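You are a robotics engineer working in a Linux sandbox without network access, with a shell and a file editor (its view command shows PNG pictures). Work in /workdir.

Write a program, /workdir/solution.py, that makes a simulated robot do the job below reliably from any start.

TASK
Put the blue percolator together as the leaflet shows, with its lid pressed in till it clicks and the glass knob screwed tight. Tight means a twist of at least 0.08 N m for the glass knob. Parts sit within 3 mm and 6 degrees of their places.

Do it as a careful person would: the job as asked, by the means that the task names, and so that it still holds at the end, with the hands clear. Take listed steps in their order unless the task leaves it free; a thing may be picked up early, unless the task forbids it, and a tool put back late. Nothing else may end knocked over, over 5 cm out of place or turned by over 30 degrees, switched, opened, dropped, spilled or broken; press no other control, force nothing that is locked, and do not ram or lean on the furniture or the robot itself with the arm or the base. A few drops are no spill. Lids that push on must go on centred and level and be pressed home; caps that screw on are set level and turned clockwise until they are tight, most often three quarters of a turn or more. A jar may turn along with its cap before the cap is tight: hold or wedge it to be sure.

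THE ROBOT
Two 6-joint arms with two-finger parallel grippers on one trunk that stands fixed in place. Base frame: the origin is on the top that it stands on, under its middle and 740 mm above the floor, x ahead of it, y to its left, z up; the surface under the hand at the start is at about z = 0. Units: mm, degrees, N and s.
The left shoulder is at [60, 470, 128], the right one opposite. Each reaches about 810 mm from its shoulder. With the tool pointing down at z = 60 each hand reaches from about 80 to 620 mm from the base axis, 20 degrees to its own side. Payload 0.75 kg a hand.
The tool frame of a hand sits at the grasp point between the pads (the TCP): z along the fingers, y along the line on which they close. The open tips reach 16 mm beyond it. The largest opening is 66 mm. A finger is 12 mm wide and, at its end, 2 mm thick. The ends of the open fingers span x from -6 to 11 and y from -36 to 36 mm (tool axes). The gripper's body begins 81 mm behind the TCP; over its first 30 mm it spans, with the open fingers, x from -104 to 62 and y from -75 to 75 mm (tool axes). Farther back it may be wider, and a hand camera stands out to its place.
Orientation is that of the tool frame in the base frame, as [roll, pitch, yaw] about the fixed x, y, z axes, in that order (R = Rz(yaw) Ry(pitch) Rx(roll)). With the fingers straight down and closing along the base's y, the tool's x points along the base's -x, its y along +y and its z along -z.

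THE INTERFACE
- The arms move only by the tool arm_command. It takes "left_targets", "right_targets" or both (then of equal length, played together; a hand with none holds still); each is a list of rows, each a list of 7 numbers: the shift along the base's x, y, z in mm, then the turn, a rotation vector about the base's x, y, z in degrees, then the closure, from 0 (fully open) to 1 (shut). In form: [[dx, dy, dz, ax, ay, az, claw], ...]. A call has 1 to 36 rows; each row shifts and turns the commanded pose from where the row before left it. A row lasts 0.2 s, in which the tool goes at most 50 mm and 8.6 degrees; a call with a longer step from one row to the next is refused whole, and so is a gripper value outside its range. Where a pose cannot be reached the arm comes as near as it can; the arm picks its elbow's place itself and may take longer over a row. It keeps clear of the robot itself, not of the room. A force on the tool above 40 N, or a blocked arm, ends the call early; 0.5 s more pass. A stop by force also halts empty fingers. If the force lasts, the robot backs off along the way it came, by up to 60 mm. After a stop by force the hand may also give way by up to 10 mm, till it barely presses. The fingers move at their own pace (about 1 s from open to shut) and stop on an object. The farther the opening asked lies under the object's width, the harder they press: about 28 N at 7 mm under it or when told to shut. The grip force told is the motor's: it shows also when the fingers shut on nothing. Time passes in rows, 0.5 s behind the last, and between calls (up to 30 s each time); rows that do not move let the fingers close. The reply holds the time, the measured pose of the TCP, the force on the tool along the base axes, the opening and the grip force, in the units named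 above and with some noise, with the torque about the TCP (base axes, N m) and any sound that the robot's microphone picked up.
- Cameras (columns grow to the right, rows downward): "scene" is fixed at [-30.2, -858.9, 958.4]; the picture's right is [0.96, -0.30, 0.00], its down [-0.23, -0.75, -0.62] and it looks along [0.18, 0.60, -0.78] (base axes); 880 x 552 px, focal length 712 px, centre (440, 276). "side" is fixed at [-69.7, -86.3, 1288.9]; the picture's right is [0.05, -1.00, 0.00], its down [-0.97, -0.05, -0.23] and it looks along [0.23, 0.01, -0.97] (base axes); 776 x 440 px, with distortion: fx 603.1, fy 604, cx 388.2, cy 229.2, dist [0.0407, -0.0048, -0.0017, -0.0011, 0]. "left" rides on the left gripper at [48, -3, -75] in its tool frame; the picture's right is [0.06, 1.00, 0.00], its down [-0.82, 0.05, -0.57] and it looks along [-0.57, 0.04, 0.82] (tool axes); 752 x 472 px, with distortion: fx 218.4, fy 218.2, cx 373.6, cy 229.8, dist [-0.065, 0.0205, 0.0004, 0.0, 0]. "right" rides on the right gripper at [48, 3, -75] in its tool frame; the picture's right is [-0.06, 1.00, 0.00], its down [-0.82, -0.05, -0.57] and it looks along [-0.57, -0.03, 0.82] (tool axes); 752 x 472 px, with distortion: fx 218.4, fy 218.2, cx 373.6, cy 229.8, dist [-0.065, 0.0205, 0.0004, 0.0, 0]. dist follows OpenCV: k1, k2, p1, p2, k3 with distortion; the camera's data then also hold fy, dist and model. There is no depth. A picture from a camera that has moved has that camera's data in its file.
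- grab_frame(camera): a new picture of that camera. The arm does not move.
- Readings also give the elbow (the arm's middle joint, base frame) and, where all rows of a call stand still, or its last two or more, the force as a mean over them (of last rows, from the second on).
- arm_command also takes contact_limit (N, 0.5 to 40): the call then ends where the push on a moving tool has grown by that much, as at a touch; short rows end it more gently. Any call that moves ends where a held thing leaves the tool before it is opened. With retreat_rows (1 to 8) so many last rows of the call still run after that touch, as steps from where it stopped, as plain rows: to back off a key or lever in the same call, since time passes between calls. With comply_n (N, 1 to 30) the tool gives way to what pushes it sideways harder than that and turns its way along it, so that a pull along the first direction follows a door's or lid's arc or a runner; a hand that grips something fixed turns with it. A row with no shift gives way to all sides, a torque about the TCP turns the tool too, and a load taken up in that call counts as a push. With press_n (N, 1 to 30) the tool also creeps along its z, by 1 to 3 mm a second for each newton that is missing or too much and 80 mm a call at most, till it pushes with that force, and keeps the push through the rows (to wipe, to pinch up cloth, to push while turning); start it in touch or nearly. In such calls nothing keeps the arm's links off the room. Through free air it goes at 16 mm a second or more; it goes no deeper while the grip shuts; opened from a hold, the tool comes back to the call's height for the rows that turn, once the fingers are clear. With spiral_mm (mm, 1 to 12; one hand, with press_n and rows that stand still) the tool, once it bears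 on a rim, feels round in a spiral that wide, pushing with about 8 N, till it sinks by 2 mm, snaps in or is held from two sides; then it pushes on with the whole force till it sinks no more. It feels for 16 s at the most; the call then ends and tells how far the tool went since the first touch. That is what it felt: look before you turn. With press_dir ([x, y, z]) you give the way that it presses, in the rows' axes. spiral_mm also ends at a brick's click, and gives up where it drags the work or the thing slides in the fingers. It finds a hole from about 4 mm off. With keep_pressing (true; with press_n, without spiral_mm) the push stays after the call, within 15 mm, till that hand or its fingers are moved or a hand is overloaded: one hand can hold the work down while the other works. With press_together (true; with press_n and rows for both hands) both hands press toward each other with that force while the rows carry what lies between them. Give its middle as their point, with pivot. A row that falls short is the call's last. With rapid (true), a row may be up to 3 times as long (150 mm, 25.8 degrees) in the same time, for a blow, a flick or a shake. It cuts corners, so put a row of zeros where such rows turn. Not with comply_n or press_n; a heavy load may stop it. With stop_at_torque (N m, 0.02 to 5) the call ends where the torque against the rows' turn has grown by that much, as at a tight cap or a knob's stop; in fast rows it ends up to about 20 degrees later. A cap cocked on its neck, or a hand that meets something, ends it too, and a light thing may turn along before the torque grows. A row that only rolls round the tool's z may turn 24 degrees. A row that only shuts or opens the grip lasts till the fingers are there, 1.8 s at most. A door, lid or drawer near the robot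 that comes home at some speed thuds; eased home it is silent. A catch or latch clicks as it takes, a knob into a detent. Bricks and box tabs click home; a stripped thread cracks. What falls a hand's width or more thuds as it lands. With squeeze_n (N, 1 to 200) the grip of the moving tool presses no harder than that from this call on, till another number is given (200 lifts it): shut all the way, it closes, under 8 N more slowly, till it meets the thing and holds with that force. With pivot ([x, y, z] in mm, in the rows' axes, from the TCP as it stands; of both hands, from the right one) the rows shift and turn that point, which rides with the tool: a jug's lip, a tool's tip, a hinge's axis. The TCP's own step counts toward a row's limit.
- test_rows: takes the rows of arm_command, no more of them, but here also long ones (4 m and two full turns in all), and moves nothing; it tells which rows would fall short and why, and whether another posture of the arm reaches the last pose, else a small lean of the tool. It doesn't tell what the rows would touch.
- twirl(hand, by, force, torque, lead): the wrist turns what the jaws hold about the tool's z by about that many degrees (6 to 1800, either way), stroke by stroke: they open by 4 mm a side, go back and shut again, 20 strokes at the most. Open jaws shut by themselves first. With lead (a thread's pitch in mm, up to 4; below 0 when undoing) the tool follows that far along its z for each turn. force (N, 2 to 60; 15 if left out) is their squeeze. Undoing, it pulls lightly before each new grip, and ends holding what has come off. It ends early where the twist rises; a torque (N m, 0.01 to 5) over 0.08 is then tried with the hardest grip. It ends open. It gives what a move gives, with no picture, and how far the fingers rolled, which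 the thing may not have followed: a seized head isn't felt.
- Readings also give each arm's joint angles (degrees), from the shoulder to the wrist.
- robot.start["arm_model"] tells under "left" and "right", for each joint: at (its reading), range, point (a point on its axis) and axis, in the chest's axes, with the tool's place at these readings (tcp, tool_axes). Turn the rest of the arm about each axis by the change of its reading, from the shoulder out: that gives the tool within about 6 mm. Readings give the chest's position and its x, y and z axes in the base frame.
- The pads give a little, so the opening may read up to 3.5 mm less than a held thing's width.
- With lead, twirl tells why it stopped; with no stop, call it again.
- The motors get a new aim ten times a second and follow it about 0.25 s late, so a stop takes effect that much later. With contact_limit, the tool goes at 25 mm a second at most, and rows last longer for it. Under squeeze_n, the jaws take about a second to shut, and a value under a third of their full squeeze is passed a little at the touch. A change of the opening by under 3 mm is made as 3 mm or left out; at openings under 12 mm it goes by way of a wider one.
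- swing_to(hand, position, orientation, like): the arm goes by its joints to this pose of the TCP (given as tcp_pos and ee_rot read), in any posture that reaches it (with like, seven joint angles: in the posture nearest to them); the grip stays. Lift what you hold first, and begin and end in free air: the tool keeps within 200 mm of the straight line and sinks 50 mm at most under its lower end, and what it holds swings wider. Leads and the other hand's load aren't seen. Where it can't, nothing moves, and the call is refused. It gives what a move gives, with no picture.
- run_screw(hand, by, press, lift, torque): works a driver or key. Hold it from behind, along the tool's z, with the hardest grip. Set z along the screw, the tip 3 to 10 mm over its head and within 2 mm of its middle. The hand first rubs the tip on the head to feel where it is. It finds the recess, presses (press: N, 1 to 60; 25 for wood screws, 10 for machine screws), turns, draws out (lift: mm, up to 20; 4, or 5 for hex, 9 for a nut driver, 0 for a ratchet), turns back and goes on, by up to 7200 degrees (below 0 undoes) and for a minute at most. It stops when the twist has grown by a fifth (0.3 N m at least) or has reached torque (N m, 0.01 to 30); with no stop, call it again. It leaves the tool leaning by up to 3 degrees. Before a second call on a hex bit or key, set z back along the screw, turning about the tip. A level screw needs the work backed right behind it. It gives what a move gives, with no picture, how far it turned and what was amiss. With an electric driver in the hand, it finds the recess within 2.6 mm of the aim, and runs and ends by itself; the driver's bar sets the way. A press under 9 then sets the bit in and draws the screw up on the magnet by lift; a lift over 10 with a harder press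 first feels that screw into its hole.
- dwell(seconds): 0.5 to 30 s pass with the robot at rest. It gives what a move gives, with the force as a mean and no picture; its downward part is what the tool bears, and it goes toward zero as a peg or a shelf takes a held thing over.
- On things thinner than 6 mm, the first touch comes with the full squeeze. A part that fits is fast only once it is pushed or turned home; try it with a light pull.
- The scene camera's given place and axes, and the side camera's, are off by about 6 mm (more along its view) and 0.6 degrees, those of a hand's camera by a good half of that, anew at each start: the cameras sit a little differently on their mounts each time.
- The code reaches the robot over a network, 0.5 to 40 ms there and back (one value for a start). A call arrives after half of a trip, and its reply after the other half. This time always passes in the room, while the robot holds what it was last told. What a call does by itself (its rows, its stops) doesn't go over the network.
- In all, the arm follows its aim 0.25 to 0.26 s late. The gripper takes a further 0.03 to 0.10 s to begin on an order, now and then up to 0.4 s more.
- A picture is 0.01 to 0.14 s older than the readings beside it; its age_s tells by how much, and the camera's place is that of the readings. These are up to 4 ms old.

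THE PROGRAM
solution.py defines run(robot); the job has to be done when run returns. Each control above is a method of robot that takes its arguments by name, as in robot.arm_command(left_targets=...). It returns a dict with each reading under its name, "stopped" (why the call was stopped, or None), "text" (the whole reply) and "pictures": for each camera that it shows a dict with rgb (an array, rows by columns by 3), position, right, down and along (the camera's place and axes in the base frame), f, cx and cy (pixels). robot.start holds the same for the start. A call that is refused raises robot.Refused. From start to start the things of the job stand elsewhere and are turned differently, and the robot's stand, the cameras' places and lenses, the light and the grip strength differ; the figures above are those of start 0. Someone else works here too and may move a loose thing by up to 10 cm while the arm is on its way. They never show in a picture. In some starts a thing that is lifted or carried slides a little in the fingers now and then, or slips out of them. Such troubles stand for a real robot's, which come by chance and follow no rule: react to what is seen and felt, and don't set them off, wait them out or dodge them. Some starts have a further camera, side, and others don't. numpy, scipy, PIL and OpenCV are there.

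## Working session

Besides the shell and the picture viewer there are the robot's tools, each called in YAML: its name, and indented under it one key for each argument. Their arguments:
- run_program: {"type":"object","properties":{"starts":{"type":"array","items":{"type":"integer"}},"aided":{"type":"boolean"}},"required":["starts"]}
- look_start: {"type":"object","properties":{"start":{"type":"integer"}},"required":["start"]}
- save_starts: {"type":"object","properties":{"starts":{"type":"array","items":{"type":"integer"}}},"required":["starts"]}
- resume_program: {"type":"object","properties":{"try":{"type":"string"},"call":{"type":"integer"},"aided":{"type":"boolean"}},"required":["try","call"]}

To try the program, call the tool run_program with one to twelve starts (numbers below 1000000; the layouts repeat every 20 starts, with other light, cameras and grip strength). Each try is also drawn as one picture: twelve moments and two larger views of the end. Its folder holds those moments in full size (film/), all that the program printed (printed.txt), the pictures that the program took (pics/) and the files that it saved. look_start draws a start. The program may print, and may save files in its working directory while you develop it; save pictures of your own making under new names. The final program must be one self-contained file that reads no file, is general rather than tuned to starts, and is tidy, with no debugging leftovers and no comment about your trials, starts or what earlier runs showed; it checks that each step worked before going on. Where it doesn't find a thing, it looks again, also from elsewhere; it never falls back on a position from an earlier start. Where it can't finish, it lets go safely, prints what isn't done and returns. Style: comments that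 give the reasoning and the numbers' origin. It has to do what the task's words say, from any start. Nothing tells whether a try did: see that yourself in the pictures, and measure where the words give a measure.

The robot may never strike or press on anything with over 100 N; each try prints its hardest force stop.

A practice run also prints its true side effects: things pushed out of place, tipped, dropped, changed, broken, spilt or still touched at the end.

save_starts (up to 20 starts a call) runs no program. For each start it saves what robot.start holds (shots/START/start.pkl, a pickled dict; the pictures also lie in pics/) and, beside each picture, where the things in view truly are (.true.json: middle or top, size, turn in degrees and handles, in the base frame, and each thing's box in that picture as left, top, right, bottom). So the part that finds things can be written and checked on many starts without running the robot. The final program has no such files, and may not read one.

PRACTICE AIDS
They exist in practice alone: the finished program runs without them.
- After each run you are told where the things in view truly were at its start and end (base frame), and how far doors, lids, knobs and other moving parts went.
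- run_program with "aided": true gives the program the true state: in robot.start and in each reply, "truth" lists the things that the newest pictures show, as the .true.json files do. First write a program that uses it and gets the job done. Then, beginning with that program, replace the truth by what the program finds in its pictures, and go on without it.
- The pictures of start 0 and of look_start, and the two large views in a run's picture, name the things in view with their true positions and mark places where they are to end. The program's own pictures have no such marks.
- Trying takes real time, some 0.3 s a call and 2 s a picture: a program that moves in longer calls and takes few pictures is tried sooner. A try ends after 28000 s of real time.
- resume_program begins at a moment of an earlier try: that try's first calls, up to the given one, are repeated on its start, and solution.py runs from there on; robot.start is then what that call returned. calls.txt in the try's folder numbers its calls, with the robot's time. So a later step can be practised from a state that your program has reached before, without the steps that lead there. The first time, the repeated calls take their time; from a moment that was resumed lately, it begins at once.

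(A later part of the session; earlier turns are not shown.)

```bash
cd /workdir && cat src/a_base.py src/d_plan.py
```

```text
"""Puts the blue percolator together: stem, basket, spreader plate, lid, glass knob.

The bores of basket and plate clear the stem by about half a millimetre, while the arms'
readings are off by millimetres and degrees. So every picture of a hand camera is matched
with the outlines of the round parts, and one Kalman filter learns from the matches both
where the parts are and how each arm's readings err. All moves are aimed with what it learnt.

Units: mm, degrees, N. A pose is a 4 x 4 matrix, in the base frame unless said otherwise.
"""
import copy
import itertools
from collections import namedtuple

import cv2
import numpy as np


class Setback(Exception):
    """A step went wrong in a way that may be put right."""


class Failed(Exception):
    """The job can't be finished."""


# ---------------------------------------------------------------- geometry

UP = np.array([0.0, 0.0, 1.0])
norm = np.linalg.norm


def turn(v):
    """The matrix of a rotation vector."""
    return cv2.Rodrigues(np.radians(np.array(v, float)))[0]


def turn_of(R):
    """The rotation vector of a matrix (cv2.Rodrigues rounds small turns to zero)."""
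    v = np.array([R[2, 1] - R[1, 2], R[0, 2] - R[2, 0], R[1, 0] - R[0, 1]]) / 2
    sin, cos = norm(v), (np.trace(R) - 1) / 2
    if cos < -0.99:
        return np.degrees(cv2.Rodrigues(np.ascontiguousarray(R))[0].ravel())
    return np.degrees(v * (np.arctan2(sin, cos) / sin if sin > 1e-12 else 1.0))


def pose(place=(0, 0, 0), R=None):
    T = np.eye(4)
    T[:3, 3] = place
    if R is not None:
        T[:3, :3] = R
    return T


def nudged(T, d):
    """T shifted by d[:3] and turned about its own origin by d[3:], both in the outer axes."""
    return pose(T[:3, 3] + d[:3], turn(d[3:]) @ T[:3, :3])


def gap_between(A, B):
    """The d for which nudged(A, d) is B."""
    return np.r_[B[:3, 3] - A[:3, 3], turn_of(B[:3, :3] @ A[:3, :3].T)]


def shifted(T, x=0.0, y=0.0, z=0.0):
    return pose(T[:3, 3] + [x, y, z], T[:3, :3])


def inverse(T):
    return pose(-T[:3, 3] @ T[:3, :3], T[:3, :3].T)


def carried(T, points):
    return np.asarray(points, float) @ T[:3, :3].T + T[:3, 3]


def way(heading):
    return np.array([np.cos(np.radians(heading)), np.sin(np.radians(heading)), 0.0])


def heading_of(v):
    return float(np.degrees(np.arctan2(v[1], v[0])))


def lean_of(T):
    """How far the z axis of T is from pointing up."""
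    return float(np.degrees(np.arccos(np.clip(T[2, 2], -1, 1))))


def swing(a, b, angle=None):
    """The turn that takes the direction a to b, or by this angle toward it."""
    across = np.cross(a, b)
    angle = np.degrees(np.arctan2(norm(across), a @ b)) if angle is None else angle
    return turn(across / max(norm(across), 1e-9) * angle)


def downward(heading, tilt=0.0):
    """The tool pointing down, its camera looking along heading; tilt swings the fingers ahead."""
    return turn([0, 0, heading]) @ turn([0, -tilt, 0]) @ np.diag([-1.0, 1.0, -1.0])


def nearest_rotation(M):
    u, _, v = np.linalg.svd(M)
    return u @ v


# ---------------------------------------------------------------- the parts

class Shape:
    """A part that is round about its z axis, with its foot at z = 0.

    profile: its section as (r, z) corners; rings: the corners that show as sharp edges;
    flanks: stretches of the section whose silhouette shows; under: the rings that show from below.
    Of glass, only the silhouette shows.
    """

    def __init__(self, profile, rings, flanks=(), under=None, glass=False):
        self.profile = np.array(profile, float)
        self.rings, self.flanks, self.under, self.glass = rings, flanks, under or rings, glass
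        self.radius, self.height = self.profile.max(0)
        self.size = max(2 * self.radius, self.height)

    def middle(self, T):
        return carried(T, UP * self.height / 2)

    def span(self, T):
        """The heights of its lowest and its highest point."""
        r, z = self.profile.T
        axis, rim = T[2, 3] + z * T[2, 2], r * norm(T[:2, 2])
        return (axis - rim).min(), (axis + rim).max()

    def outline(self, eye):
        """Points and tangents of the edges that are seen from eye (all in the part's frame)."""
        points, tangents = [], []
        for r, z in self.rings if eye[2] > 0 else self.under:
            a = np.linspace(0, 2 * np.pi, int(20 + 1.4 * r), endpoint=False)
            points.append(np.c_[r * np.cos(a), r * np.sin(a), np.full(len(a), z)])
            tangents.append(np.c_[-np.sin(a), np.cos(a), np.zeros(len(a))])
        for (r0, z0), (r1, z1) in self.flanks:
            slope = (r1 - r0) / (z1 - z0)
            grazing = (r0 + slope * (eye[2] - z0)) / max(np.hypot(eye[0], eye[1]), 1e-6)
            z = np.linspace(z0, z1, int(4 + (z1 - z0) / 5))[1:-1]
            r = r0 + slope * (z - z0)
            for sign in (1, -1) if abs(grazing) < 0.97 else ():
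                a = np.arctan2(eye[1], eye[0]) + sign * np.arccos(grazing)
                points.append(np.c_[r * np.cos(a), r * np.sin(a), z])
                tangents.append(np.tile([slope * np.cos(a), slope * np.sin(a), 1], (len(z), 1)))
        points, tangents = np.vstack(points), np.vstack(tangents)
        seen = ~self.hides(points, eye)
        if self.glass:
            seen &= ~self.hides(points, 2 * points - eye)
        return points[seen], tangents[seen]

    def hides(self, points, eye, swell=-0.05):
        """Which points lie behind this part's surface, taken swell mm wider, as seen from eye."""
        length = norm(eye - points, axis=1)
        x, y, z = points.T
        dx, dy, dz = (eye - points).T / length
        hit = np.zeros(len(points), bool)
        with np.errstate(divide="ignore", invalid="ignore"):
            for (r0, z0), (r1, z1) in zip(self.profile, self.profile[1:]):
                if z0 == z1:
                    t = (z0 - z) / dz
                    r = np.hypot(x + t * dx, y + t * dy)
                    hit |= (t > 0.8) & (t < length) & (r > min(r0, r1)) & (r < max(r0, r1) + swell)
                    continue
                slope = (r1 - r0) / (z1 - z0)
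                r, dr = r0 + swell + slope * (z - z0), slope * dz
                a, b, c = dx * dx + dy * dy - dr * dr, x * dx + y * dy - r * dr, x * x + y * y - r * r
                root = np.sqrt(b * b - a * c)
                for t in ((-b - root) / a, (-b + root) / a):
                    hit |= (t > 0.8) & (t < length) & ((z + t * dz - z0) * (z + t * dz - z1) < 0)
        return hit


# Overall sizes are the parts' own; the other figures were measured in close pictures.
SHAPES = {
    "pot": Shape([(0, 0), (55, 0), (55, 4), (47.5, 135), (43.8, 135), (51, 4), (0, 4)],
                 [(55, 4), (47.6, 135), (43.8, 135)], [((55, 4), (47.5, 128))]),
    "stem": Shape([(0, 0), (25.2, 0), (25.2, 3.6), (4.2, 16), (4.2, 69), (9, 69), (9, 72.2), (4.2, 72.2),
                   (4.2, 131), (2.2, 135), (0, 135)],
                  [(25.2, 3.6), (9, 72.2), (4.2, 131), (2.2, 135)],
                  [((4.2, 18), (4.2, 68)), ((4.2, 76), (4.2, 131))], [(25.2, 0), (9, 69), (4.2, 131)]),
    "basket": Shape([(4.8, 0), (30, 0), (30, 44.6), (29, 45), (27.4, 45), (27.4, 2), (7.5, 2), (7.5, 40),
                     (4.8, 40), (4.8, 0)],
                    [(30, 0), (30, 44.6), (27.4, 45), (7.5, 40), (4.8, 40)], [((30, 0), (30, 44))],
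                    [(4.8, 0), (30, 0), (30, 44.6)]),
    "plate": Shape([(4.7, 5), (23, 5), (23, 0), (27, 0), (27, 5.5), (30.9, 5.5), (30.9, 7.4), (9.9, 7.8),
                    (9.9, 18.2), (4.7, 18.2), (4.7, 5)],
                   [(30.9, 7.4), (9.9, 7.8), (9.9, 18.2), (4.7, 18.2)],
                   under=[(4.7, 5), (23, 0), (27, 0), (30.9, 5.5)]),
    "lid": Shape([(11.75, 18), (39.5, 6), (39.5, 0), (43.3, 0), (43.3, 6), (48.4, 6), (48.4, 7.8), (16.9, 20),
                  (16.9, 28), (11.75, 28), (11.75, 18)],
                 [(48.4, 7.8), (16.9, 28), (11.75, 28)], under=[(11.75, 18), (39.5, 0), (43.3, 0), (48.4, 6)]),
    "knob": Shape([(0, 0), (11, 0), (11, 7.5), (17, 7.5), (16, 20), (11, 27.5), (3, 30), (0, 30)],
                  [(11, 0), (17, 7.5), (16, 20), (11, 27.5), (3, 30)],
                  [((11, 0), (11, 7.5)), ((17, 7.5), (16, 20)), ((16, 20), (11, 27.5))], glass=True),
}


class Fingers:
    """The two fingers in the tool frame, measured in the hand cameras' pictures."""

    # Straight edges of one finger's silhouette: from, to, number of points. y counts from the pad.
    EDGES = [((5.0, 0.0, 16.55), (0.6, -0.05, 16.5), 5),
             ((-2.05, 0.28, 13.0), (-23.6, 6.25, -46.1), 24),
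             ((9.56, 3.54, 13.1), (14.9, 14.9, -13.6), 16)]
    # Corners of two hulls that cover a finger in the picture: its blade and its root.
    HULLS = [[(10.3, 0, 16.5), (-0.8, 0, 16.5), (9, 2.5, 16.5), (-27, 7, -53), (19, 24, -34),
              (20, 5, -40), (-20, 24, -60)],
             [(24, 5, -38), (22, 30, -37), (22, 90, -37), (30, 90, -70), (-27, 7, -53), (-5, 7, -90),
              (-5, 90, -90)]]

    def __init__(self, gap):
        self.sides = [lambda p, s=s: (np.array(p, float) + [0, gap / 2, 0]) * [1, s, 1] for s in (1, -1)]

    def outline(self, eye):
        lines = [(side(a), side(b), n) for side in self.sides for a, b, n in self.EDGES]
        return (np.vstack([np.linspace(a, b, n) for a, b, n in lines]),
                np.vstack([np.tile(b - a, (n, 1)) for a, b, n in lines]))

    def hulls(self):
        return [side(hull) for side in self.sides for hull in self.HULLS]


# ---------------------------------------------------------------- the arms' kinematics

# From robot.start["arm_model"]: the shoulders, the elbow's offset and the links' lengths.
SHOULDER = {"left": np.array([60.0, 470.0, 128.0]), "right": np.array([60.0, -470.0, 128.0])}
ELBOW_OFFSET, UPPER_ARM, FOREARM, HAND = 59.55, 300.0, 300.0, 199.8
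FULL_STRETCH = 604.0
# The joints' ranges; the wrist's are narrowed, so that it never flips over.
LOWEST, HIGHEST = np.array([-170, -100, 2, -85, 10, -166]), np.array([170, 70, 176, 85, 126, 166])

# What the readings miss, as standard deviations: the joints' zeros (the wrist's err most), the
# shoulder's place and tilt, three link lengths, three sags, the camera's place and turn on its mount.
ARM_ERRORS = np.array([1.0, 1.0, 1.2, 2.5, 1.8, 2.5, 2.0, 2.0, 2.0, 0.6, 0.6, 1.0, 1.0, 0.8,
                       0.5, 0.4, 0.3, 3.5, 3.0, 4.0, 0.3, 0.3, 0.3])
MOUNT = slice(17, 23)


def joints_for(side, tool):
    """The six joint angles, elbow up, that put the tool there."""
    wrist = stretch_of(side, tool)
    upper, span = np.hypot(ELBOW_OFFSET, UPPER_ARM), norm(wrist)
    crook = np.arctan2(ELBOW_OFFSET, UPPER_ARM)
    bend = np.arccos(np.clip((span**2 - upper**2 - FOREARM**2) / (2 * upper * FOREARM), -1, 1))
    rise = np.arccos(np.clip((span**2 + upper**2 - FOREARM**2) / (2 * span * upper), -1, 1))
    q = np.degrees([np.arctan2(wrist[1], wrist[0]),
                    np.arctan2(np.hypot(*wrist[:2]), wrist[2]) - rise - crook, bend + crook])
    M = (turn([0, 0, q[0]]) @ turn([0, q[1] + q[2], 0])).T @ tool[:3, :3]
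    return np.r_[q, np.degrees([np.arctan2(M[1, 2], M[0, 2]), np.arccos(np.clip(M[2, 2], -1, 1)),
                                np.arctan2(M[2, 1], -M[2, 0])])]


def tool_at(side, q, e=np.zeros(len(ARM_ERRORS))):
    """The tool's pose at joint angles q, for an arm with the errors e."""
    upper, fore, hand = np.sin(np.radians([q[1] + 11, q[1] + q[2], q[1] + q[2] + q[4]]))
    q = q + e[:6] + [0, e[14] * (upper + fore), e[15] * fore, 0, e[16] * hand, 0]
    R = turn([e[9], e[10], 0]) @ turn([0, 0, q[0]]) @ turn([0, q[1], 0])
    place = SHOULDER[side] + e[6:9] + R @ [ELBOW_OFFSET, 0, UPPER_ARM + e[11]]
    R = R @ turn([0, q[2], 0])
    place = place + R[:, 2] * (FOREARM + e[12])
    R = R @ turn([0, 0, q[3]]) @ turn([0, q[4], 0]) @ turn([0, 0, q[5]])
    return pose(place + R[:, 2] * (HAND + e[13]), R)


def stretch_of(side, tool):
    """From the shoulder to the wrist."""
    return tool[:3, 3] - HAND * tool[:3, 2] - SHOULDER[side]


def in_reach(side, tool):
    """Whether the arm gets there, with enough to spare for its errors."""
    q = joints_for(side, tool)
    return norm(stretch_of(side, tool)) < FULL_STRETCH - 14 and all((LOWEST + 5 < q) & (q < HIGHEST - 5))


def reachable(side, tool, spare):
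    """The pose itself, or else one near it that is so many degrees and millimetres inside the limits."""
    out = stretch_of(side, tool)
    tool = shifted(tool, *out * min(0.0, (FULL_STRETCH - spare) / norm(out) - 1))
    q = joints_for(side, tool)
    inside = np.clip(q, LOWEST + spare, HIGHEST - spare)
    return tool if (inside == q).all() else tool_at(side, inside)


def read_pose(reply, side):
    roll, pitch, yaw = reply[side + "_ee_rot"]
    return pose(reply[side + "_tcp_pos"], turn([0, 0, yaw]) @ turn([0, pitch, 0]) @ turn([roll, 0, 0]))


# ---------------------------------------------------------------- finding a way

TIP = np.array([4.5, 0.0, 16.5])  # the middle between the fingertips' ends, tool frame
CAMERA = np.array([48.0, 0.0, -75.0])
OVER_THINGS = 6  # the extra cost of a millimetre that a part is carried over something
PARK = {side: pose([300, place[1], 330], downward(0)) for side, place in SHOULDER.items()}


def hand_points(gap):
    """Points on the hand, tool frame: the fingers, the box that the task gives, the wrist."""
    fingers = [(x, side * (gap / 2 + y), z) for side in (1, -1) for x, y, z in
               [(0, 2, 16), (10, 2, 16), (-6, 3, 0), (12, 9, 0), (-13, 5, -20), (16, 18, -20),
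                (-22, 7, -45), (22, 28, -40), (-27, 25, -65), (28, 30, -65)]]
    body = [(x, y, z) for x in np.linspace(-104, 62, 8) for y in np.linspace(-75, 75, 7)
            for z in (-81, -125) if z == -81 or x in (-104, 62) or abs(y) == 75]
    wrist = [(*(45 * way(a)[:2]), z) for a in range(0, 360, 45) for z in (-160, -200, -235)]
    return np.array(fingers + body + wrist + [(60, -20, -62), (60, 20, -62)], float)


def part_points(name, T):
    """Points on a part at T."""
    shape = SHAPES[name]
    corners = [(r, z) for r, z in shape.profile if r > 0.6 * shape.radius]
    return carried(T, [r * way(a) + z * UP for r, z in corners for a in range(0, 360, 30)] + [shape.height * UP])


class Room:
    """What is in the way: upright cylinders, rods, and the leaflet on its stand."""

    def __init__(self, world, but=()):
        # The camera mast and the arms' bases, measured in pictures.
        self.posts = [(0, 0, 50, 45), (0, 0, 35, 100)]
        for x, y, _ in SHOULDER.values():
            self.posts += [(x, y, 100, 20), (x, y, 90, 75), (x, y, 60, 165), (x - 130, y, 75, 70)]
        self.rods = [(np.array([0, 0, 90.0]), np.array([-160, 0, 560.0]), 22)]
        self.leaflet = world.leaflet
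        for name in world.anchor:
            if name in but or world.holder[name]:
                continue
            T, shape = world.where(name), SHAPES[name]
            middle, top = shape.middle(T), shape.span(T)[1]
            if name == "stem":  # a rod on a foot
< truncated lines 334-389 >
...   heights[[0, -1]] = np.maximum(heights[[0, -1]], [a[2], b[2]])
        tight = np.ones(count, bool)
        while tight.any():
            tight[tight] = room.clearance(flat[tight] + heights[tight, None, None] * UP).min(1) < 30
            tight &= heights < 330
            heights[tight] += 20
        # Up once and down once, a step early and a step late, as the arm cuts corners.
        early = np.maximum.accumulate(np.r_[heights[1:], heights[-1]].clip(heights[0]))
        late = np.maximum.accumulate(np.r_[heights[-2::-1], heights[0]].clip(heights[-1]))[::-1]
        steps = [a] + [p * (1 - up) + z * up for p, z in zip(steps, np.minimum(early, late))] + [b]
        tools = [start]
        for p, q in zip(steps, steps[1:]):
            if norm(q - p) > 0.5:
                tools += [reachable(side, from_polar(side, r), 5)
                          for r in np.linspace(p, q, int(abs(q - p)[2] / 30 + norm((q - p)[4:]) / 15) + 2)[1:]]
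        tools = tools[1:] + [goal]
        clear = room.around(tools, points)
        lengths = norm(np.diff([T[:3, 3] for T in [start] + tools], axis=0), axis=1)
        if len(load):
            held = np.array([carried(T, load) for T in tools])
            lengths *= 1 + held[..., 2].min(1) / 100 + OVER_THINGS * (room.clearance(held * [1, 1, 0]).min(1) < 10)
        if clear.min() > min(0, room.around([start, goal], points).min()) - 3:
            ways.append((lengths.sum() + (np.maximum(0, 30 - clear) ** 2).sum(), tools))
    return min(ways, key=lambda w: w[0], default=(np.inf, None))


# How each part is taken: the fingertips' height on it, the gap that then reads, the opening (the
# basket is taken by its inner tube), the most that the tool may tilt before a finger fouls the
# part or the pot, how far aside it is held for a look past it, and its foot's height in the pot.
Grip = namedtuple("Grip", "tip width opening tilt aside seat")
GRIPS = {"stem": Grip(108, 7.6, 26, 24, 0, 4), "basket": Grip(29.5, 13.6, 25, 12, 47, 76),
         "plate": Grip(10.5, 19.0, 44, 18, 47, 116), "lid": Grip(22.5, 33.2, 58, 18, 47, 129),
         "knob": Grip(7.5, 31.8, 60, 18, 35, 155.5)}
# How each is pinched when it has fallen over: how far off and up its axis (the lid, by its skirt), how far
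# the tips go past that point, the gap and the opening, and the lean from which it surely falls back on its foot.
Pinch = namedtuple("Pinch", "out up depth width opening lean")
PINCHES = {"stem": Pinch(0, 42, 4, 7.6, 26, 15), "basket": Pinch(0, 22, 6, 59, 66, 20),
           "plate": Pinch(0, 6.5, 3, 61, 66, 75), "lid": Pinch(41.4, 0.5, 0.5, 3, 14, 75),
           "knob": Pinch(0, 14, 4, 31.8, 60, 15)}
# The leans at which each part can come to rest on the top.
RESTS = {"stem": (0, 99), "basket": (0, 90, 180), "plate": (0, 180), "lid": (0, 180),
         "knob": (0, 49, 95, 126, 180)}
TURNING_TIP = 15.5  # the knob sinks 5.5 mm into its socket, so it is turned with a higher grip than it is carried
MOUTH = {"stem": ("pot", 135), "basket": ("stem", 135), "plate": ("stem", 135), "lid": ("pot", 135),
         "knob": ("lid", 28)}  # the part that each goes into or over, and the height on it
KNOB_STOPS = [(-8, 0), (30, 0)]  # the knob is turned from its seat up to where the hand swings back
HOVER, NEAR = 65, 15  # heights of the fingertips over a part's top, for the two looks before a grasp


def hold_for(name, tilt, tip=None):
    """A part's pose in the tool frame once it is grasped; a tilt dips one corner of the fingertips."""
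    R = downward(0, tilt)
    return inverse(pose(((tip or GRIPS[name].tip) + 5 * abs(np.sin(np.radians(tilt)))) * UP - R @ TIP, R))


def overlap(name, hold):
    """How far an upright part stands up between the fingers."""
    return max(0.0, SHAPES[name].height - carried(inverse(hold), TIP)[2])


def tool_for(hold, place, heading):
    """The tool's pose at which a part, held so, stands upright at this place."""
    R = swing(downward(heading) @ hold[:3, 2], UP) @ downward(heading)
    return pose(place - R @ hold[:3, 3], R)


def leaning(name, hold, lean):
    """The hold to give tool_for so that the part rests with this lean, which spares the tool as much tilt."""
    R = swing(hold[:3, 2], -UP, lean) @ hold[:3, :3]
    T = pose(R=R.T) @ hold
    return pose(R @ [*SHAPES[name].middle(T)[:2], SHAPES[name].span(T)[0]], R)


def fouls_top(tool, hand):
    """Whether the hand would touch the top if it tilted 7 degrees more than meant."""
    return (carried(tool, hand)[:, 2] < 1.5 + 0.12 * (TIP[2] - hand[:, 2])).any()


def gets_there(side, tool, hand):
    """Whether the arm takes this pose: it refuses to bring the hand under 90 mm within 112 mm of its own axis."""
    x, y, z = (carried(tool, hand) - SHOULDER[side] * [1, 1, 0]).T
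    return not ((np.hypot(x, y) < 115) & (z < 93)).any() and not fouls_top(tool, hand) and in_reach(side, tool)


def in_bounds(tool, hand):
    """Whether the hand keeps well off the mast's head, and off a wall at the top's far edge (640 mm or more)."""
    x, y, z = carried(tool, hand).T
    return x.max() < 605 and not ((np.hypot(x + 90, y) < 130) & (z > 250)).any()


def clearance_at(room, side, name, hold, place, heading, stops):
    """The hand's least clearance with the part at these (up, ahead) from the place; -1 out of reach."""
    hand = hand_points(GRIPS[name].opening)
    tools = [tool_for(hold, place + up * UP + ahead * way(heading), heading) for up, ahead in stops]
    return room.around(tools, hand).min() if all(gets_there(side, T, hand) for T in tools) else -1.0


def stance(room, side, name, hold, place, stops):
    """The cost and the heading of the best stance at a place: facing outward, and 20 mm clear."""
    best, out = (np.inf, None), place - SHOULDER[side]
    for off in sorted(range(-135, 136, 15), key=abs) if norm(out[:2]) < 660 else ():
        if abs(off) / 12 < best[0]:
            clear = clearance_at(room, side, name, hold, place, heading_of(out) + off, stops)
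            cost = abs(off) / 12 + max(0, 20 - clear) ** 2 / 5
            if clear > 3 and cost < best[0]:
                best = (cost, heading_of(out) + off)
    return best


def stance_on_top(room, side, name, hold, place):
    """The stance for taking a part from the top, or for putting it there."""
    over = overlap(name, hold)
    return stance(room, side, name, hold, place, [(0, 0), (over + NEAR, 0), (over + HOVER, 0)])


def knob_stroke(room, side, hold, place):
    """The longest run of headings, clockwise, through which the hand can turn the knob at this place."""
    bearing, runs = heading_of(place - SHOULDER[side]), [[]]
    for off in range(150, -151, -10):
        if clearance_at(room, side, "knob", hold, place, bearing + off, KNOB_STOPS) > 12:
            runs[-1].append(bearing + off)
        else:
            runs.append([])
    return max(runs, key=len)


def stance_at_pot(world, side, name, hold):
    """The stance for putting a part in. The knob's is the start of a stroke, tilted only for want of reach."""
    room, tilt = Room(world, but=world.together("pot")), 180 - lean_of(hold)
    base, height = MOUTH[name]
    mouth = carried(world.where(base), height * UP)
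    if tilt > (14 if name == "knob" else GRIPS[name].tilt + 8):
        return np.inf, None
    if name == "knob":
        stroke = knob_stroke(room, side, hold, mouth)
        return (8 - len(stroke) / 4 + 2 * tilt**2, stroke[0]) if len(stroke) > 7 else (np.inf, None)
    return stance(room, side, name, hold, mouth, [(35, GRIPS[name].aside), (GRIPS[name].seat - mouth[2], 0)])


def free_spots(room, name):
    """Places well inside the top's edges where a part can stand with room round it."""
    spots = np.array([(x, y, 0.0) for x in range(20, 461, 30) for y in range(-330, 331, 30)])
    return spots[room.clearance(spots + 3 * UP) > SHAPES[name].radius + 35]


def over_pot(world, T):
    """Whether a part at T is in the pot or on it."""
    return bool(norm(T[:2, 3] - world.where("pot")[:2, 3]) < SHAPES["pot"].radius)


def stands(world, T):
    """Whether a part at T stands upright on the top."""
    return lean_of(T) < 8 and T[2, 3] < 6 and not over_pot(world, T)


# One leg of a part's way: the arm, the tool's pose and the grip to take it with, the spot on the top to put
# it down at (None: it goes into the pot if it can), and the key under which a failure to take it is noted.
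Leg = namedtuple("Leg", "side tool grip spot key")


def plan(world, name, failed):
    """The next leg for a part that stands on the top; None if no arm can bring it to the pot.

    Often no arm reaches both the part and the pot; then it goes by way of the top between the arms.
    Each time that an arm and a tilt have failed counts against them.
    """
    room, most = Room(world, but=[name]), GRIPS[name].tilt
    means = list(itertools.product(SHOULDER, (0, most / 2, most, -most / 2, -most)))
    holds = [hold_for(name, tilt) for _, tilt in means]
    leg = np.array([25 + abs(tilt) for _, tilt in means])  # the cost of carrying the part once

    def costs(place):
        return np.array([stance_on_top(room, side, name, hold, place)[0] for (side, _), hold in zip(means, holds)])
    first = costs(world.where(name)[:3, 3]) + leg + [20 * failed.count(m) ** 2 for m in means]
    last = np.array([stance_at_pot(world, side, name, hold)[0] for (side, _), hold in zip(means, holds)])
    best = (min(first + last), means[np.argmin(first + last)], None)
    if best[0] > 2 * min(leg):
        spots = free_spots(room, name)
        table = np.array([costs(spot) for spot in spots])
        onward = (table + leg + last).min(1)
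        onward = np.minimum(onward, (table + leg + (table + onward[:, None]).min(0)).min(1))
        # Of equally good spots, one that has room and lies on the way.
        detour = sum(norm(spots - world.where(end)[:3, 3], axis=1) for end in (name, "pot"))
        total = first + table + (onward + 150 / room.clearance(spots + 3 * UP) + detour / 150)[:, None]
        spot, how = np.unravel_index(total.argmin(), total.shape)
        if total.min() < best[0]:
            best = (total.min(), means[how], spots[spot])
    if np.isfinite(best[0]):
        (side, tilt), T = best[1], world.where(name)
        heading = stance_on_top(room, side, name, hold_for(name, tilt), T[:3, 3])[1]
        return Leg(side, tool_for(hold_for(name, tilt), T[:3, 3], heading), GRIPS[name], best[2], (side, tilt))
    return None


def ways_to_take(name, T):
    """The poses of the tool in which the fingers fit on a part at T, each with its grip."""
    grip, pinch = GRIPS[name], PINCHES[name]
    for spin, tilt in itertools.product(heading_of(T[2, :3]) + np.arange(0, 360, 15), range(-180, 180, 5)):
        R = downward(spin, tilt)
        if T[2, :3] @ R[:, 2] > -0.62:  # over 52 degrees from pointing down, the hand would lie on the top
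            continue
        if abs(tilt) <= (grip.tilt if name == "basket" else 40):
            hold = hold_for(name, tilt, max(grip.tip, SHAPES[name].height - 20))
            yield T @ tool_for(hold, np.zeros(3), spin), grip
        elif lean_of(T) > 30 or name == "basket":
            for out in {pinch.out, -pinch.out}:
                yield T @ pose(pinch.up * UP + out * R[:, 1] - R @ (TIP - pinch.depth * UP), R), pinch


def can_rest(name, hold, lean):
    """Whether the hand clears the top when the part, held so, rests on it with this lean."""
    return not fouls_top(tool_for(leaning(name, hold, lean), np.zeros(3), 0), hand_points(PINCHES[name].opening))


def can_stand(name, hold):
    return can_rest(name, hold, min(PINCHES[name].lean, 180 - lean_of(hold)))


def plan_rescue(world, name, T, failed=()):
    """The leg for a part at T that has fallen over, onto the pot or into a tight place; None if there is none.

    Its lean is best shared evenly between the tool's tilts at taking it and at standing it up.
    """
    room, legs = Room(world, but=[name] + world.together("pot") * over_pot(world, T)), []
    ways = [(0, *entry) for entry in ways_to_take(name, T)]
    if name == "knob":  # it is round enough to be taken as if it stood, if only to be laid down elsewhere
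        ways += [(300, *entry) for entry in ways_to_take(name, pose(SHAPES[name].middle(T) - 15 * UP))]
    for (cost, tool, grip), side in itertools.product(ways, SHOULDER):
        if in_reach(side, tool):
            off, hold = polar(side, tool)[3], inverse(tool) @ T
            leg = Leg(side, tool, grip, None, (side, round(off / 45), grip.width))
            cost = cost or (180 - lean_of(hold)) ** 2 / 100 + 50 * (not can_stand(name, hold))
            cost += (180 - lean_of(tool)) ** 2 / 100 + abs(off) / 12 + 20 * failed.count(leg.key) ** 2
            legs.append((cost, leg))
    best = (np.inf, None)
    for cost, leg in sorted(legs, key=lambda entry: entry[0]):
        hand, tools = hand_points(leg.grip.opening), [shifted(leg.tool, z=z) for z in (0, 40, 100)]
        if cost < best[0] and in_bounds(leg.tool, hand) and all(gets_there(leg.side, t, hand) for t in tools):
            clear = room.around(tools, hand).min()
            if clear > 3 and cost + max(0, 20 - clear) ** 2 / 5 < best[0]:
                best = (cost + max(0, 20 - clear) ** 2 / 5, leg)
    return best[1]


def plan_setting(world, arm, name, wanted):
    """The spot (the wanted one, else a near and roomy one), the heading and the lean to put the held part down.

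    A part that was pinched as it lay may ask for more tilt than the hand has. It is then left to fall back
    on its foot, or else laid down where and how the next grip can stand it up.
    """
    room, held, shoulder = Room(world), world.where(name), SHOULDER[arm.side]
    spots = free_spots(room, name)
    costs = norm(spots - arm.tool[:3, 3], axis=1) + 8 * np.maximum(0, 120 - room.clearance(spots + 3 * UP))
    costs += 8 * np.maximum(0, norm(spots - shoulder, axis=1) - 500)
    spots = spots[np.argsort(costs * (spots != wanted).any(1))]
    for lean in [lean for lean in range(0, PINCHES[name].lean + 1, 5) if can_rest(name, held, lean)]:
        for spot in spots:
            heading = stance_on_top(room, arm.side, name, leaning(name, held, lean), spot)[1]
            if heading is not None:
                return spot, heading, lean
    leans = [lean for lean in (*RESTS[name][1:], 180 - lean_of(held)) if can_rest(name, held, lean)]
    for lean, spot, off in itertools.product(leans, spots[:20], (90, -90, 45, -45, 0)):
        hold, heading = leaning(name, held, lean), heading_of(spot - shoulder) + off
        if clearance_at(room, arm.side, name, hold, spot, heading, [(0, 0), (HOVER, 0)]) > 20:
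            T = tool_for(hold, spot, heading) @ held
            leg = plan_rescue(world, name, T)
            # No one grip turns a part by over 110 degrees.
            if leg and (can_stand(name, inverse(leg.tool) @ T) or lean > 110 + PINCHES[name].lean):
                return spot, heading, lean
    raise Failed("there is no room to put the %s down" % name)
```

```bash
cd /workdir && sed -n 28,105p src/d_plan.py; cat src/c_arm.py
```

```text
    """What is in the way: upright cylinders, rods, and the leaflet on its stand."""

    def __init__(self, world, but=()):
        # The camera mast and the arms' bases, measured in pictures.
        self.posts = [(0, 0, 50, 45), (0, 0, 35, 100)]
        for x, y, _ in SHOULDER.values():
            self.posts += [(x, y, 100, 20), (x, y, 90, 75), (x, y, 60, 165), (x - 130, y, 75, 70)]
        self.rods = [(np.array([0, 0, 90.0]), np.array([-160, 0, 560.0]), 22)]
        self.leaflet = world.leaflet
        for name in world.anchor:
            if name in but or world.holder[name]:
                continue
            T, shape = world.where(name), SHAPES[name]
            middle, top = shape.middle(T), shape.span(T)[1]
            if name == "stem":  # a rod on a foot
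                self.rods.append((T[:3, 3], carried(T, UP * shape.height), 12))
                middle, top = T[:3, 3], T[2, 3] + shape.radius
            self.posts.append((*middle[:2], shape.radius, top))
            if name == "pot":  # handle and spout stand out to 98 mm; all round, while their side is unknown
                for heading in world.handles:
                    self.posts += [(*(T[:2, 3] + r * way(heading)[:2]), 14, top) for r in (66, 87)]

    def clearance(self, points):
        """The distance of each point from the nearest thing."""
        x, y, z = np.moveaxis(points, -1, 0)
        room = []
        for px, py, radius, top in self.posts:
            out, over = np.hypot(x - px, y - py) - radius, z - top
            room.append(np.where((out > 0) & (over > 0), np.hypot(out, over), np.maximum(out, over)))
        for a, b, radius in self.rods:
            along = np.clip((points - a) @ (b - a) / norm(b - a) ** 2, 0, 1)
            room.append(norm(points - a - along[..., None] * (b - a), axis=-1) - radius)
        if self.leaflet is not None:
            u, v, w = np.moveaxis(carried(inverse(self.leaflet), points), -1, 0)
            room.append(np.max([abs(u) - 210, 0.454 * w - 0.891 * (v + 96), w - 265,
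                                0.21 * w + 0.978 * (v - 96)], axis=0))
        return np.min(room, axis=0)

    def around(self, tools, points):
        """The least clearance of these points of the tool, at each of its poses."""
        return self.clearance(np.array([carried(T, points) for T in tools])).min(1)


def polar(side, tool):
    """A tool pose as bearing and distance from the shoulder, height, heading off the bearing, and the rest."""
    out = tool[:3, 3] - SHOULDER[side]
    bearing, heading = heading_of(out), heading_of(tool[:3, 1]) - 90
    return np.r_[bearing, norm(out[:2]), tool[2, 3], (heading - bearing + 180) % 360 - 180,
                 turn_of(turn([0, 0, -heading]) @ tool[:3, :3] @ downward(0))]


def from_polar(side, p):
    return pose([*(SHOULDER[side] + p[1] * way(p[0]))[:2], p[2]],
                turn([0, 0, p[0] + p[3]]) @ turn(p[4:]) @ downward(0))


def route(side, start, goal, room, hand, load):
    """The cost and the poses of the best way round the shoulder, for these points of the hand and its load.

    It keeps 30 mm clear. An empty hand stays up; a load is kept low and off other things, in case it slips.
    On the way the tool tilts by 25 degrees at most, which the wrist can follow at every heading.
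    """
    a, b = polar(side, start), polar(side, shifted(goal, z=15))
    count = int(max(norm(goal[:2, 3] - start[:2, 3]) / 30, abs(b[0] + b[3] - a[0] - a[3]) / 8)) + 2
    points, up, ways = np.vstack([hand, load]), np.eye(7)[2], []
    for bulge in (0, -70, 70, -140):
        steps = np.linspace(*[np.r_[p[:4], p[4:] * 25 / max(25, norm(p[4:]))] for p in (a, b)], count)
        steps[:, 1] += bulge * np.sin(np.linspace(0, np.pi, count))
        flat = np.array([carried(from_polar(side, p * (1 - up)), points) for p in steps])
        heights = 45 - flat[..., 2].min(1) if len(load) else np.full(count, max(a[2], b[2]))
        heights[[0, -1]] = np.maximum(heights[[0, -1]], [a[2], b[2]])
        tight = np.ones(count, bool)
        while tight.any():
            tight[tight] = room.clearance(flat[tight] + heights[tight, None, None] * UP).min(1) < 30
            tight &= heights < 330
            heights[tight] += 20
        # Up once and down once, a step early and a step late, as the arm cuts corners.
        early = np.maximum.accumulate(np.r_[heights[1:], heights[-1]].clip(heights[0]))
# ---------------------------------------------------------------- moving an arm

OPEN = 66.0
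STIFFNESS = 1.7  # N for each millimetre that the aim lies below what the tool bears on


class Arm:
    """Moves one tool to true poses, making up for the arm's errors and for its joints' friction.

    The rows move the `aim`; when the tool comes from above, it trails the aim by `lead`.
    `drag` is the upward force that friction alone shows while the tool sinks.
    """

    def __init__(self, robot, side, world):
        self.robot, self.side, self.world = robot, side, world
        self.mounts = [inverse(read_pose(robot.start, side)) @ camera_pose(robot.start["pictures"][side])]
        self.clicked, self.knocks = False, 0
        self.take(robot.start)
        self.aim, self.lead, self.drag = self.read, np.zeros(6), 0.0
        self.claw, self.opening, self.width = max(0.0, 1 - self.gap / OPEN), OPEN, 0.0

    def take(self, reply):
        self.read, self.gap = read_pose(reply, self.side), reply[self.side + "_finger_gap"]
        self.force, self.torque = reply[self.side + "_ft_force"][2], reply[self.side + "_wrist_torque"][2]
        self.clicked |= any(word in str(reply.get("heard")) for word in ("snap", "click"))

    @property
    def tool(self):
        """The tool's true pose, as far as it is known."""
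        return self.world.true_tool(self.side, self.read)

    def send(self, aims):
        """Takes the aim through these poses, in rows just inside their limits."""
        rows, aims = [], [reachable(self.side, aim, 2.5) for aim in aims]
        for last, this in zip([self.aim] + aims, aims):
            step = gap_between(last, this)
            count = int(max(norm(step[:3]) / 45, norm(step[3:]) / 8.4)) + 1
            rows += [[*map(float, step / count), float(self.claw)]] * count
        for first in range(0, len(rows), 36):
            reply = self.robot.arm_command(**{self.side + "_targets": rows[first:first + 36]})
            self.take(reply)
            if reply["stopped"] or "out of reach" in reply["text"]:
                self.aim = self.read  # the robot then counts on from where it got to
                self.knocks += "force" in str(reply["stopped"])
                raise Setback("the %s arm stopped: %s" % (self.side, reply["stopped"] or "out of reach"))
        self.aim = aims[-1]

    def grip(self, gap):
        self.claw = 1 - min(gap, OPEN) / OPEN
        self.send([self.aim] * 3)

    def close(self):
        """Shuts the fingers on a part with the full squeeze, and notes their gap before and after."""
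        self.opening = self.gap
        self.grip(0)
        self.width = self.gap

    @property
    def emptied(self):
        return self.gap < max(self.width - 5, self.width / 2)

    def follow(self, tools):
        """A long move through these true poses, the last of which lies below the one before."""
        self.send([nudged(self.world.reading_for(self.side, T), self.lead) for T in tools])
        self.lead += 0.5 * (gap_between(self.read, self.aim) - self.lead)

    def move(self, tools):
        """A short move, counted from where the aim is: friction may leave it short, but never too long."""
        self.send([nudged(self.aim, gap_between(self.read, self.world.reading_for(self.side, T))) for T in tools])

    def rise(self, height):
        """Straight up; a second push makes up for what turning the friction round took."""
        goal = shifted(self.tool, z=height)
        for _ in range(3):
            left = goal[2, 3] - self.tool[2, 3]
            if left > 4:
                self.move([shifted(goal, z=-z) for z in np.linspace(left, 0, int(left / 15) + 2)[1:]])

    def miss(self, goal, point):
        """From where this point of the tool is to where it should be."""
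        return carried(goal, point) - carried(self.tool, point)

    def push_aim(self, shift, twist, point):
        """Shifts the aim, and turns it about this point of the tool."""
        lever = self.aim[:3, :3] @ point
        self.send([nudged(self.aim, np.r_[shift + lever - turn(twist) @ lever, twist])])

    def sideways(self, miss, within):
        """The correction of a level miss. Outward and across, different joints stick, so each is
        left alone once it is near enough, and else gets at least 0.5 mm, to get through the backlash."""
        out = way(joints_for(self.side, self.read)[0])
        parts = [(axis, miss @ axis) for axis in (out, np.cross(UP, out))]
        return sum((axis * np.sign(m) * np.clip(0.8 * abs(m), 0.5, 6) for axis, m in parts if abs(m) > within),
                   np.zeros(3))

    def approach(self, goal, point, within):
        """Sinks through free air to the goal, which shows the drag, and there corrects until this
        point of the tool is near its place and the tool's lean is right."""
        self.drag, tries = 3.0, 0
        # The joints stick and then jump by up to a millimetre, so trying for long gains nothing.
        while tries < 10:
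            miss, twist = self.miss(goal, point), gap_between(self.tool, goal)[3:]
            shift = self.sideways(miss, within) + UP * max(0.8 * miss[2], -4) * (not -1.5 < miss[2] < 2.5)
            twist *= 0.8 * (abs(twist) > [0.9, 0.9, 3])
            if not shift.any() and not twist.any():
                return
            self.push_aim(shift, twist, point)
            self.drag = max(self.drag, self.force)
            tries += 0.3 if norm(miss) > 4 else 1
        if norm(self.miss(goal, point)[:2]) > within + 2 or abs(self.miss(goal, point)[2]) > 5:
            raise Setback("the %s hand doesn't get to its place" % self.side)

    def lower(self, goal, point, step, within, force=4.5, until=lambda: False):
        """Sinks toward the goal in steps, staying over it. False if something bore this force first."""
        waited, travel = 0, 40 - self.miss(goal, point)[2]
        while (left := -self.miss(goal, point)[2]) > 0.7 and not until():
            miss = self.miss(goal, point)
            waited = waited + 1 if norm(miss[:2]) > 2 * within + 0.2 and waited < 4 else 0
            sink = 0.0 if waited else min(step, max(0.8 * left, 1.0))
            self.push_aim(self.sideways(miss, within) - UP * sink, np.zeros(3), point)
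            travel -= sink
            # Readings over 40 N would stop the arm.
            if self.force > min(self.drag + force, 36) or travel < 0:
                return False
            if left + self.miss(goal, point)[2] > 0.8 * step:  # it sank freely: the drag follows the posture
                self.drag += np.clip(self.force - self.drag, -0.2, 0.5)
        return True

    def jiggle(self):
        """Circles by a little more than the joints' backlash, so that a part caught on an edge slips off it."""
        self.send([shifted(self.aim, *2.5 * way(a)) for a in range(0, 361, 60)] + [self.aim])

    def ease(self):
        """Takes back the push, so that the hand doesn't drop when the fingers open."""
        self.send([shifted(self.aim, z=max(0.0, self.force - self.drag) / STIFFNESS)])

    def shoot(self):
        """A picture of the hand's camera, taken at rest."""
        self.send([self.aim])
        picture = self.robot.grab_frame(camera=self.side)["pictures"][self.side]
        # Where the readings put the camera on the tool is noisy by 0.1 mm; the mean is not.
        self.mounts.append(inverse(self.read) @ camera_pose(picture))
        mean = np.mean(self.mounts, axis=0)
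        return Shot(picture, self.side, pose(mean[:3, 3], nearest_rotation(mean[:3, :3])), self.gap)
```

```bash
cd /workdir && sed -n 1,300p src/f_job.py
```

```text
# ---------------------------------------------------------------- the job

def high_views(**stops):
    """Poses 320 mm up, from their bearing and distance from the shoulder and their heading off the bearing."""
    return [(side, from_polar(side, np.r_[bearing, distance, 320, off, 0, 0, 0]))
            for side in stops for bearing, distance, off in stops[side]]


# The first views show nearly all that the arms reach twice; the others look from elsewhere.
FIRST_VIEWS = high_views(
    left=[(-30, 230, -40), (-30, 370, 40), (-75, 420, -40), (-60, 230, -40), (-90, 230, 40)],
    right=[(-45, 230, -40), (-15, 230, -40), (30, 230, 0), (30, 230, 40), (45, 370, 40), (90, 230, 40)])
MORE_VIEWS = high_views(
    left=[(-15, 370, -40), (-45, 400, 0), (-75, 230, -40), (-105, 330, 0)],
    right=[(-60, 300, -40), (15, 230, -40), (15, 360, 0), (45, 230, 40), (90, 380, 0)])

# Doubts about a part in the tool frame: just after a grasp, from one look to the next, after a slide.
GRASPED = np.array([1.2, 0.5, 1.2, 1.5, 2.0, 0.1])
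CREEP = np.array([0.4, 0.05, 0.4, 0.3, 0.8, 0.0])
SLID = np.array([3.0, 0.3, 4.0, 2.0, 7.0, 0.0])
LOCATED = np.array([2.0, 2.0, 1.0, 1.5, 1.5, 1.5])  # the doubt about a part that was just let go or inspected
SEATED = np.array([0.8, 0.8, 1.0, 0.7, 0.7, 0.1])  # the play of a part in its seat

PITCH, THREAD = 4.0, 360  # the knob's travel in a turn, and how far it turns until it is snug
# N on the knob. The firmer push keeps the pot from turning along; beyond it, the knob slides in the fingers.
PRESS, FIRM = 6.0, 13.0
TIGHT = 0.13  # N m over the free-running torque: the 0.08 asked for, and three times the doubt in that difference


class Job:
    def __init__(self, robot):
        self.world = World()
        self.arms = {side: Arm(robot, side, self.world) for side in SHOULDER}
        self.placed = {}  # the parts that are in or on the pot, with their heights
        self.done = []  # those of them that need nothing more
        self.turns = []  # the angle and the torque of each step by which the knob was turned
        self.failed = []  # the keys of the legs on which the next part couldn't be taken
        self.doubts = []  # what a check left open
        self.lost_at = {}  # where parts were before they went missing
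        self.upset = set()  # the parts that have been handled since they were last seen standing

    # ------------------------------------------------------------ going about and looking

    def held(self, arm):
        return next((name for name, side in self.world.holder.items() if side == arm.side), None)

    def body(self, arm):
        """Points on a hand, and points on what it holds, tool frame."""
        name = self.held(arm)
        return hand_points(arm.gap), part_points(name, self.world.where(name)) if name else np.zeros((0, 3))

    def make_way(self, arm):
        for other in self.arms.values():
            if other is not arm:
                self.park(other)

    def travel(self, arm, goal):
        """Takes a hand to a pose near things. A long move may end 25 mm low, so it is aimed that much higher."""
        self.make_way(arm)
        self.go(arm, shifted(goal, z=25))
        arm.move([goal])

    def way_to(self, arm, goal):
        return route(arm.side, arm.tool, goal, Room(self.world), *self.body(arm))

    def go(self, arm, goal):
        tools = self.way_to(arm, goal)[1]
        if tools is None:
            raise Setback("no clear way for the %s hand" % arm.side)
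        arm.follow(tools)

    def park(self, arm):
        if norm(gap_between(arm.tool, PARK[arm.side])) > 45:
            self.go(arm, PARK[arm.side])

    def look(self, arm, fingers=False):
        """Takes a picture and learns from it; the shot's `seen` names the parts that it confirmed."""
        world, shot, held = self.world, arm.shoot(), self.held(arm)
        if fingers and not held:  # they show where the camera sits on the hand
            found = world.match(shot, "tool")
            if found.share > 0.6:
                world.accept(found)
        world.mask_fingers(shot)
        tint(world, shot)
        shot.seen = set()
        if held:
            for doubt in (CREEP, SLID):
                world.doubt([held], doubt)
                if confirm(world, shot, held):
                    shot.seen.add(held)
                    break
        far = {name: norm(world.seen_from(shot, name)[:3, 3]) for name in world.anchor if not world.holder[name]}
        shot.seen |= {name for name in sorted(far, key=far.get) if far[name] < 550 and confirm(world, shot, name)}
        return shot

    def sight(self, arm, name, fingers=False):
        """Looks at a part, makes sure that it still is where it was, and returns the shot."""
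        world, shot = self.world, self.look(arm, fingers)
        lot = world.together(name)
        if shot.seen & set(lot):
            return shot
        world.doubt(lot, [6, 6, 0, 0, 0, 0])
        world.doubt([arm.side], ARM_ERRORS / 5)
        if [part for part in lot if confirm(world, shot, part)]:
            return shot
        self.lose(name, SHAPES[name].middle(world.where(name)))
        if name not in self.upset:
            self.failed.clear()
            self.recognise([shot], [name])
        raise Setback("the %s isn't where it was" % name)

    def lose(self, name, place):
        self.lost_at[name] = place
        for part in self.world.together(name):
            self.world.forget(part)

    def recognise(self, shots, names):
        """Enters those of these parts that the shots show."""
        world = self.world
        for name in names:
            if name not in world.anchor and identify(world, shots, name) and name == "pot":
                world.handles = range(0, 360, 20)
                for inner in self.placed:
                    if inner in ("lid", "knob") or "lid" not in self.placed:
                        self.seat(inner)
        if "pot" in world.anchor and len(world.handles) > 2 and len(shots) > 3:
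            handle = find_handle(world, shots)
            world.handles = [handle, handle + 180]

    def view_from(self, side, tool):
        """A list with the shot from this pose; it is empty if what the hand holds is in the way of going there."""
        arm = self.arms[side]
        if Room(self.world).around([tool], np.vstack(self.body(arm)))[0] < 25:
            return []
        self.make_way(arm)
        self.go(arm, tool)
        return [self.look(arm, fingers=True)]

    def survey(self, views):
        """Looks over the whole top, and enters all that stands on it."""
        world = self.world
        shots = [shot for view in views for shot in self.view_from(*view)]
        loose = [name for name in DISCS if name not in self.placed and not world.holder.get(name)]
        for name in set(loose[1:]) - set().union(*(shot.seen for shot in shots)):
            if views is FIRST_VIEWS:
                world.forget(name)
        self.recognise(shots, [name for name in loose if name in ("pot", "lid")])
        if world.leaflet is None:
            world.leaflet = find_leaflet(world, shots)
        self.recognise(shots, loose)

    def views_of(self, place):
        """The high views, sorted by how well they show this place; a free hand's are better."""
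        def unfitness(view):
            side, tool = view
            return norm(carried(tool, [-90, 0, 0])[:2] - place[:2]) + 120 * bool(self.held(self.arms[side]))
        return sorted(FIRST_VIEWS + MORE_VIEWS, key=unfitness)

    def seek(self, name, place):
        """Looks for a part that someone has moved from this place."""
        shots = []
        for view in self.views_of(place)[:5]:
            if name not in self.world.anchor:
                shots += self.view_from(*view)
                self.recognise(shots[-2:], [name])

    def inspect(self, name, place, high):
        """Takes a close look at a place on the top or on the pot: how well the part fits there, and its pose.

        Where there is no room for three close shots, the nearest of the high ones make up the number.
        """
        world, arm, shots = self.world, self.arms[min(SHOULDER, key=lambda s: norm(place - SHOULDER[s]))], []
        arm.grip(OPEN)
        for tool in close_views(Room(world), arm.side, name, place):
            if self.way_to(arm, shifted(tool, z=25))[1]:
                self.travel(arm, tool)
                shots.append(self.sight(arm, "pot") if place[2] and not shots else self.look(arm))
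        seen_at = {shot: carried(world.seen_from(shot), place + 14 * UP) for shot in high}
        shots += sorted((s for s in high if s.is_free(s.pixels(seen_at[s]))[0]), key=lambda s: norm(seen_at[s]))
        return locate(world, shots[:3], name, place)

    def hunt(self, name, place):
        """Looks for a part that may have fallen at this place, however it lies now and wherever it has rolled.

        The wider the search has been, the poorer a fit will do; the looks before the grasp check it.
        """
        world, tried, fits = self.world, [], [(0.0, None)]
        world.forget(name)
        for stage, views in enumerate((self.views_of(place)[:3], FIRST_VIEWS, MORE_VIEWS)):
            shots = [shot for view in sorted(views, key=lambda view: view[0]) for shot in self.view_from(*view)]
            for spot in sorted(suspects(world, shots, name), key=lambda spot: norm((spot - place)[:2])):
                if fits[0][0] < SURE and len(tried) < 3 + 5 * stage and all(norm(spot - t) > 20 for t in tried):
                    tried.append(spot)
                    fits = sorted(fits + [self.inspect(name, spot, shots)], key=lambda fit: -fit[0])
            score, T = fits[0]
            if score > LIKELY - 0.03 * stage:
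                if not stands(world, T):
                    return world.put(name, T, LOCATED)
                self.upset.discard(name)
                return world.put(name, pose(T[:3, 3] * [1, 1, 0]), STANDING * [3, 3, 1, 1, 1, 1])

    def find(self, name):
        """Makes sure that a part's place is known."""
        if name in self.lost_at:
            (self.hunt if name in self.upset else self.seek)(name, self.lost_at[name])
            del self.lost_at[name]
        for views in (FIRST_VIEWS, MORE_VIEWS, FIRST_VIEWS):
            if name not in self.world.anchor:
                self.survey(views)
        if name not in self.world.anchor:
            raise Failed("can't find the " + name)

    # ------------------------------------------------------------ taking and leaving a part

    def grasp(self, arm, name, hold, width):
        """From just over a part, closes the fingers on it so that it has this pose in the tool frame."""
        world = self.world

        def at(up):
            return shifted(world.where(name) @ inverse(hold), z=up)
        over = SHAPES[name].span(world.where(name))[1] - carried(at(0), TIP)[2]
        self.upset.add(name)
        arm.approach(at(over + 5), TIP, 0.8)
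        if not arm.lower(at(4), TIP, 6, 0.9) or not arm.lower(at(0.3), TIP, 2, 0.7):
            if -arm.miss(at(0), TIP)[2] > 2.5:
                raise Setback("the fingers met something above the %s" % name)
            arm.ease()
        self.look(arm)
        if norm(arm.miss(at(0), TIP)[:2]) > 4:
            raise Setback("the %s isn't between the fingers" % name)
        arm.close()
        if abs(arm.gap - width) > min(3.5, width / 2):
            raise Setback("the fingers closed to %.0f mm, which isn't the %s" % (arm.gap, name))
        taken = inverse(arm.tool) @ world.where(name)
        taken[1, 3] -= carried(taken @ inverse(hold), TIP)[1]  # the fingers draw it to their middle
        world.put(name, taken, GRASPED, holder=arm.side)

    def pick(self, name, leg):
        """Takes a part as the leg says, after two looks at it, and lifts it unless it is inside the pot."""
        world, arm = self.world, self.arms[leg.side]
        hold = inverse(leg.tool) @ world.where(name)
        over = SHAPES[name].span(world.where(name))[1] - carried(leg.tool, TIP)[2]
        arm.grip(leg.grip.opening)
        self.travel(arm, shifted(leg.tool, z=over + HOVER))
        self.sight(arm, name, fingers=True)
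        arm.move([shifted(world.where(name) @ inverse(hold), z=over + up) for up in (HOVER - 15, NEAR)])
        self.sight(arm, name)
        self.grasp(arm, name, hold, leg.grip.width)
        if not self.inside(arm, name):
            arm.rise(35)
        self.check_hold(arm, name)
        self.look(arm)

    def check_hold(self, arm, name):
        if arm.emptied:
            raise Setback("the %s has left the fingers" % name)

    def let_go(self, arm, name):
        """Opens the fingers and draws them up until they are over the part; a tilted hand first backs away."""
        T = arm.tool @ self.world.where(name)
        arm.ease()
        self.world.put(name, T, LOCATED)
        arm.grip(arm.opening)
        if lean_of(arm.tool) < 150:
            arm.move([arm.tool @ pose(-60 * UP)])
        arm.rise(SHAPES[name].span(T)[1] - carried(arm.tool, TIP)[2] + NEAR + 5)

    def put_down(self, arm, name, spot):
        """Stands the held part on the top, at this spot or else at the nearest free one."""
        world = self.world
        spot, heading, lean = plan_setting(world, arm, name, spot)

        def at(up):
            return tool_for(leaning(name, world.where(name), lean), spot + up * UP, heading)
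        self.travel(arm, at(30))
        self.look(arm)
        self.check_hold(arm, name)
        foot = leaning(name, world.where(name), lean)[:3, 3]
        arm.approach(at(12), foot, 2.0)
        arm.lower(at(-12), foot, 2.0, 2.0, force=3.5)
        righted = lean > 0 or lean_of(arm.tool) < 150
        self.let_go(arm, name)
        if righted:  # only a close look tells how it has come to rest
            self.lose(name, spot)
        else:
            world.put(name, pose(world.where(name)[:3, 3] * [1, 1, 0]), STANDING * [3, 3, 1, 1, 1, 1])
            self.sight(arm, name)
            self.upset.discard(name)

    # ------------------------------------------------------------ putting a part in

    def seat(self, name, doubt=SEATED):
        """Enters a placed part as sitting on the axis of what holds it."""
        base = "lid" if name == "knob" else "pot"
        self.world.put(name, pose([*self.world.where(base)[:2, 3], self.placed[name]]), doubt, on=base)

    def height(self, arm, name):
        """How high the held part's foot is."""
        return (arm.tool @ self.world.where(name))[2, 3]
```

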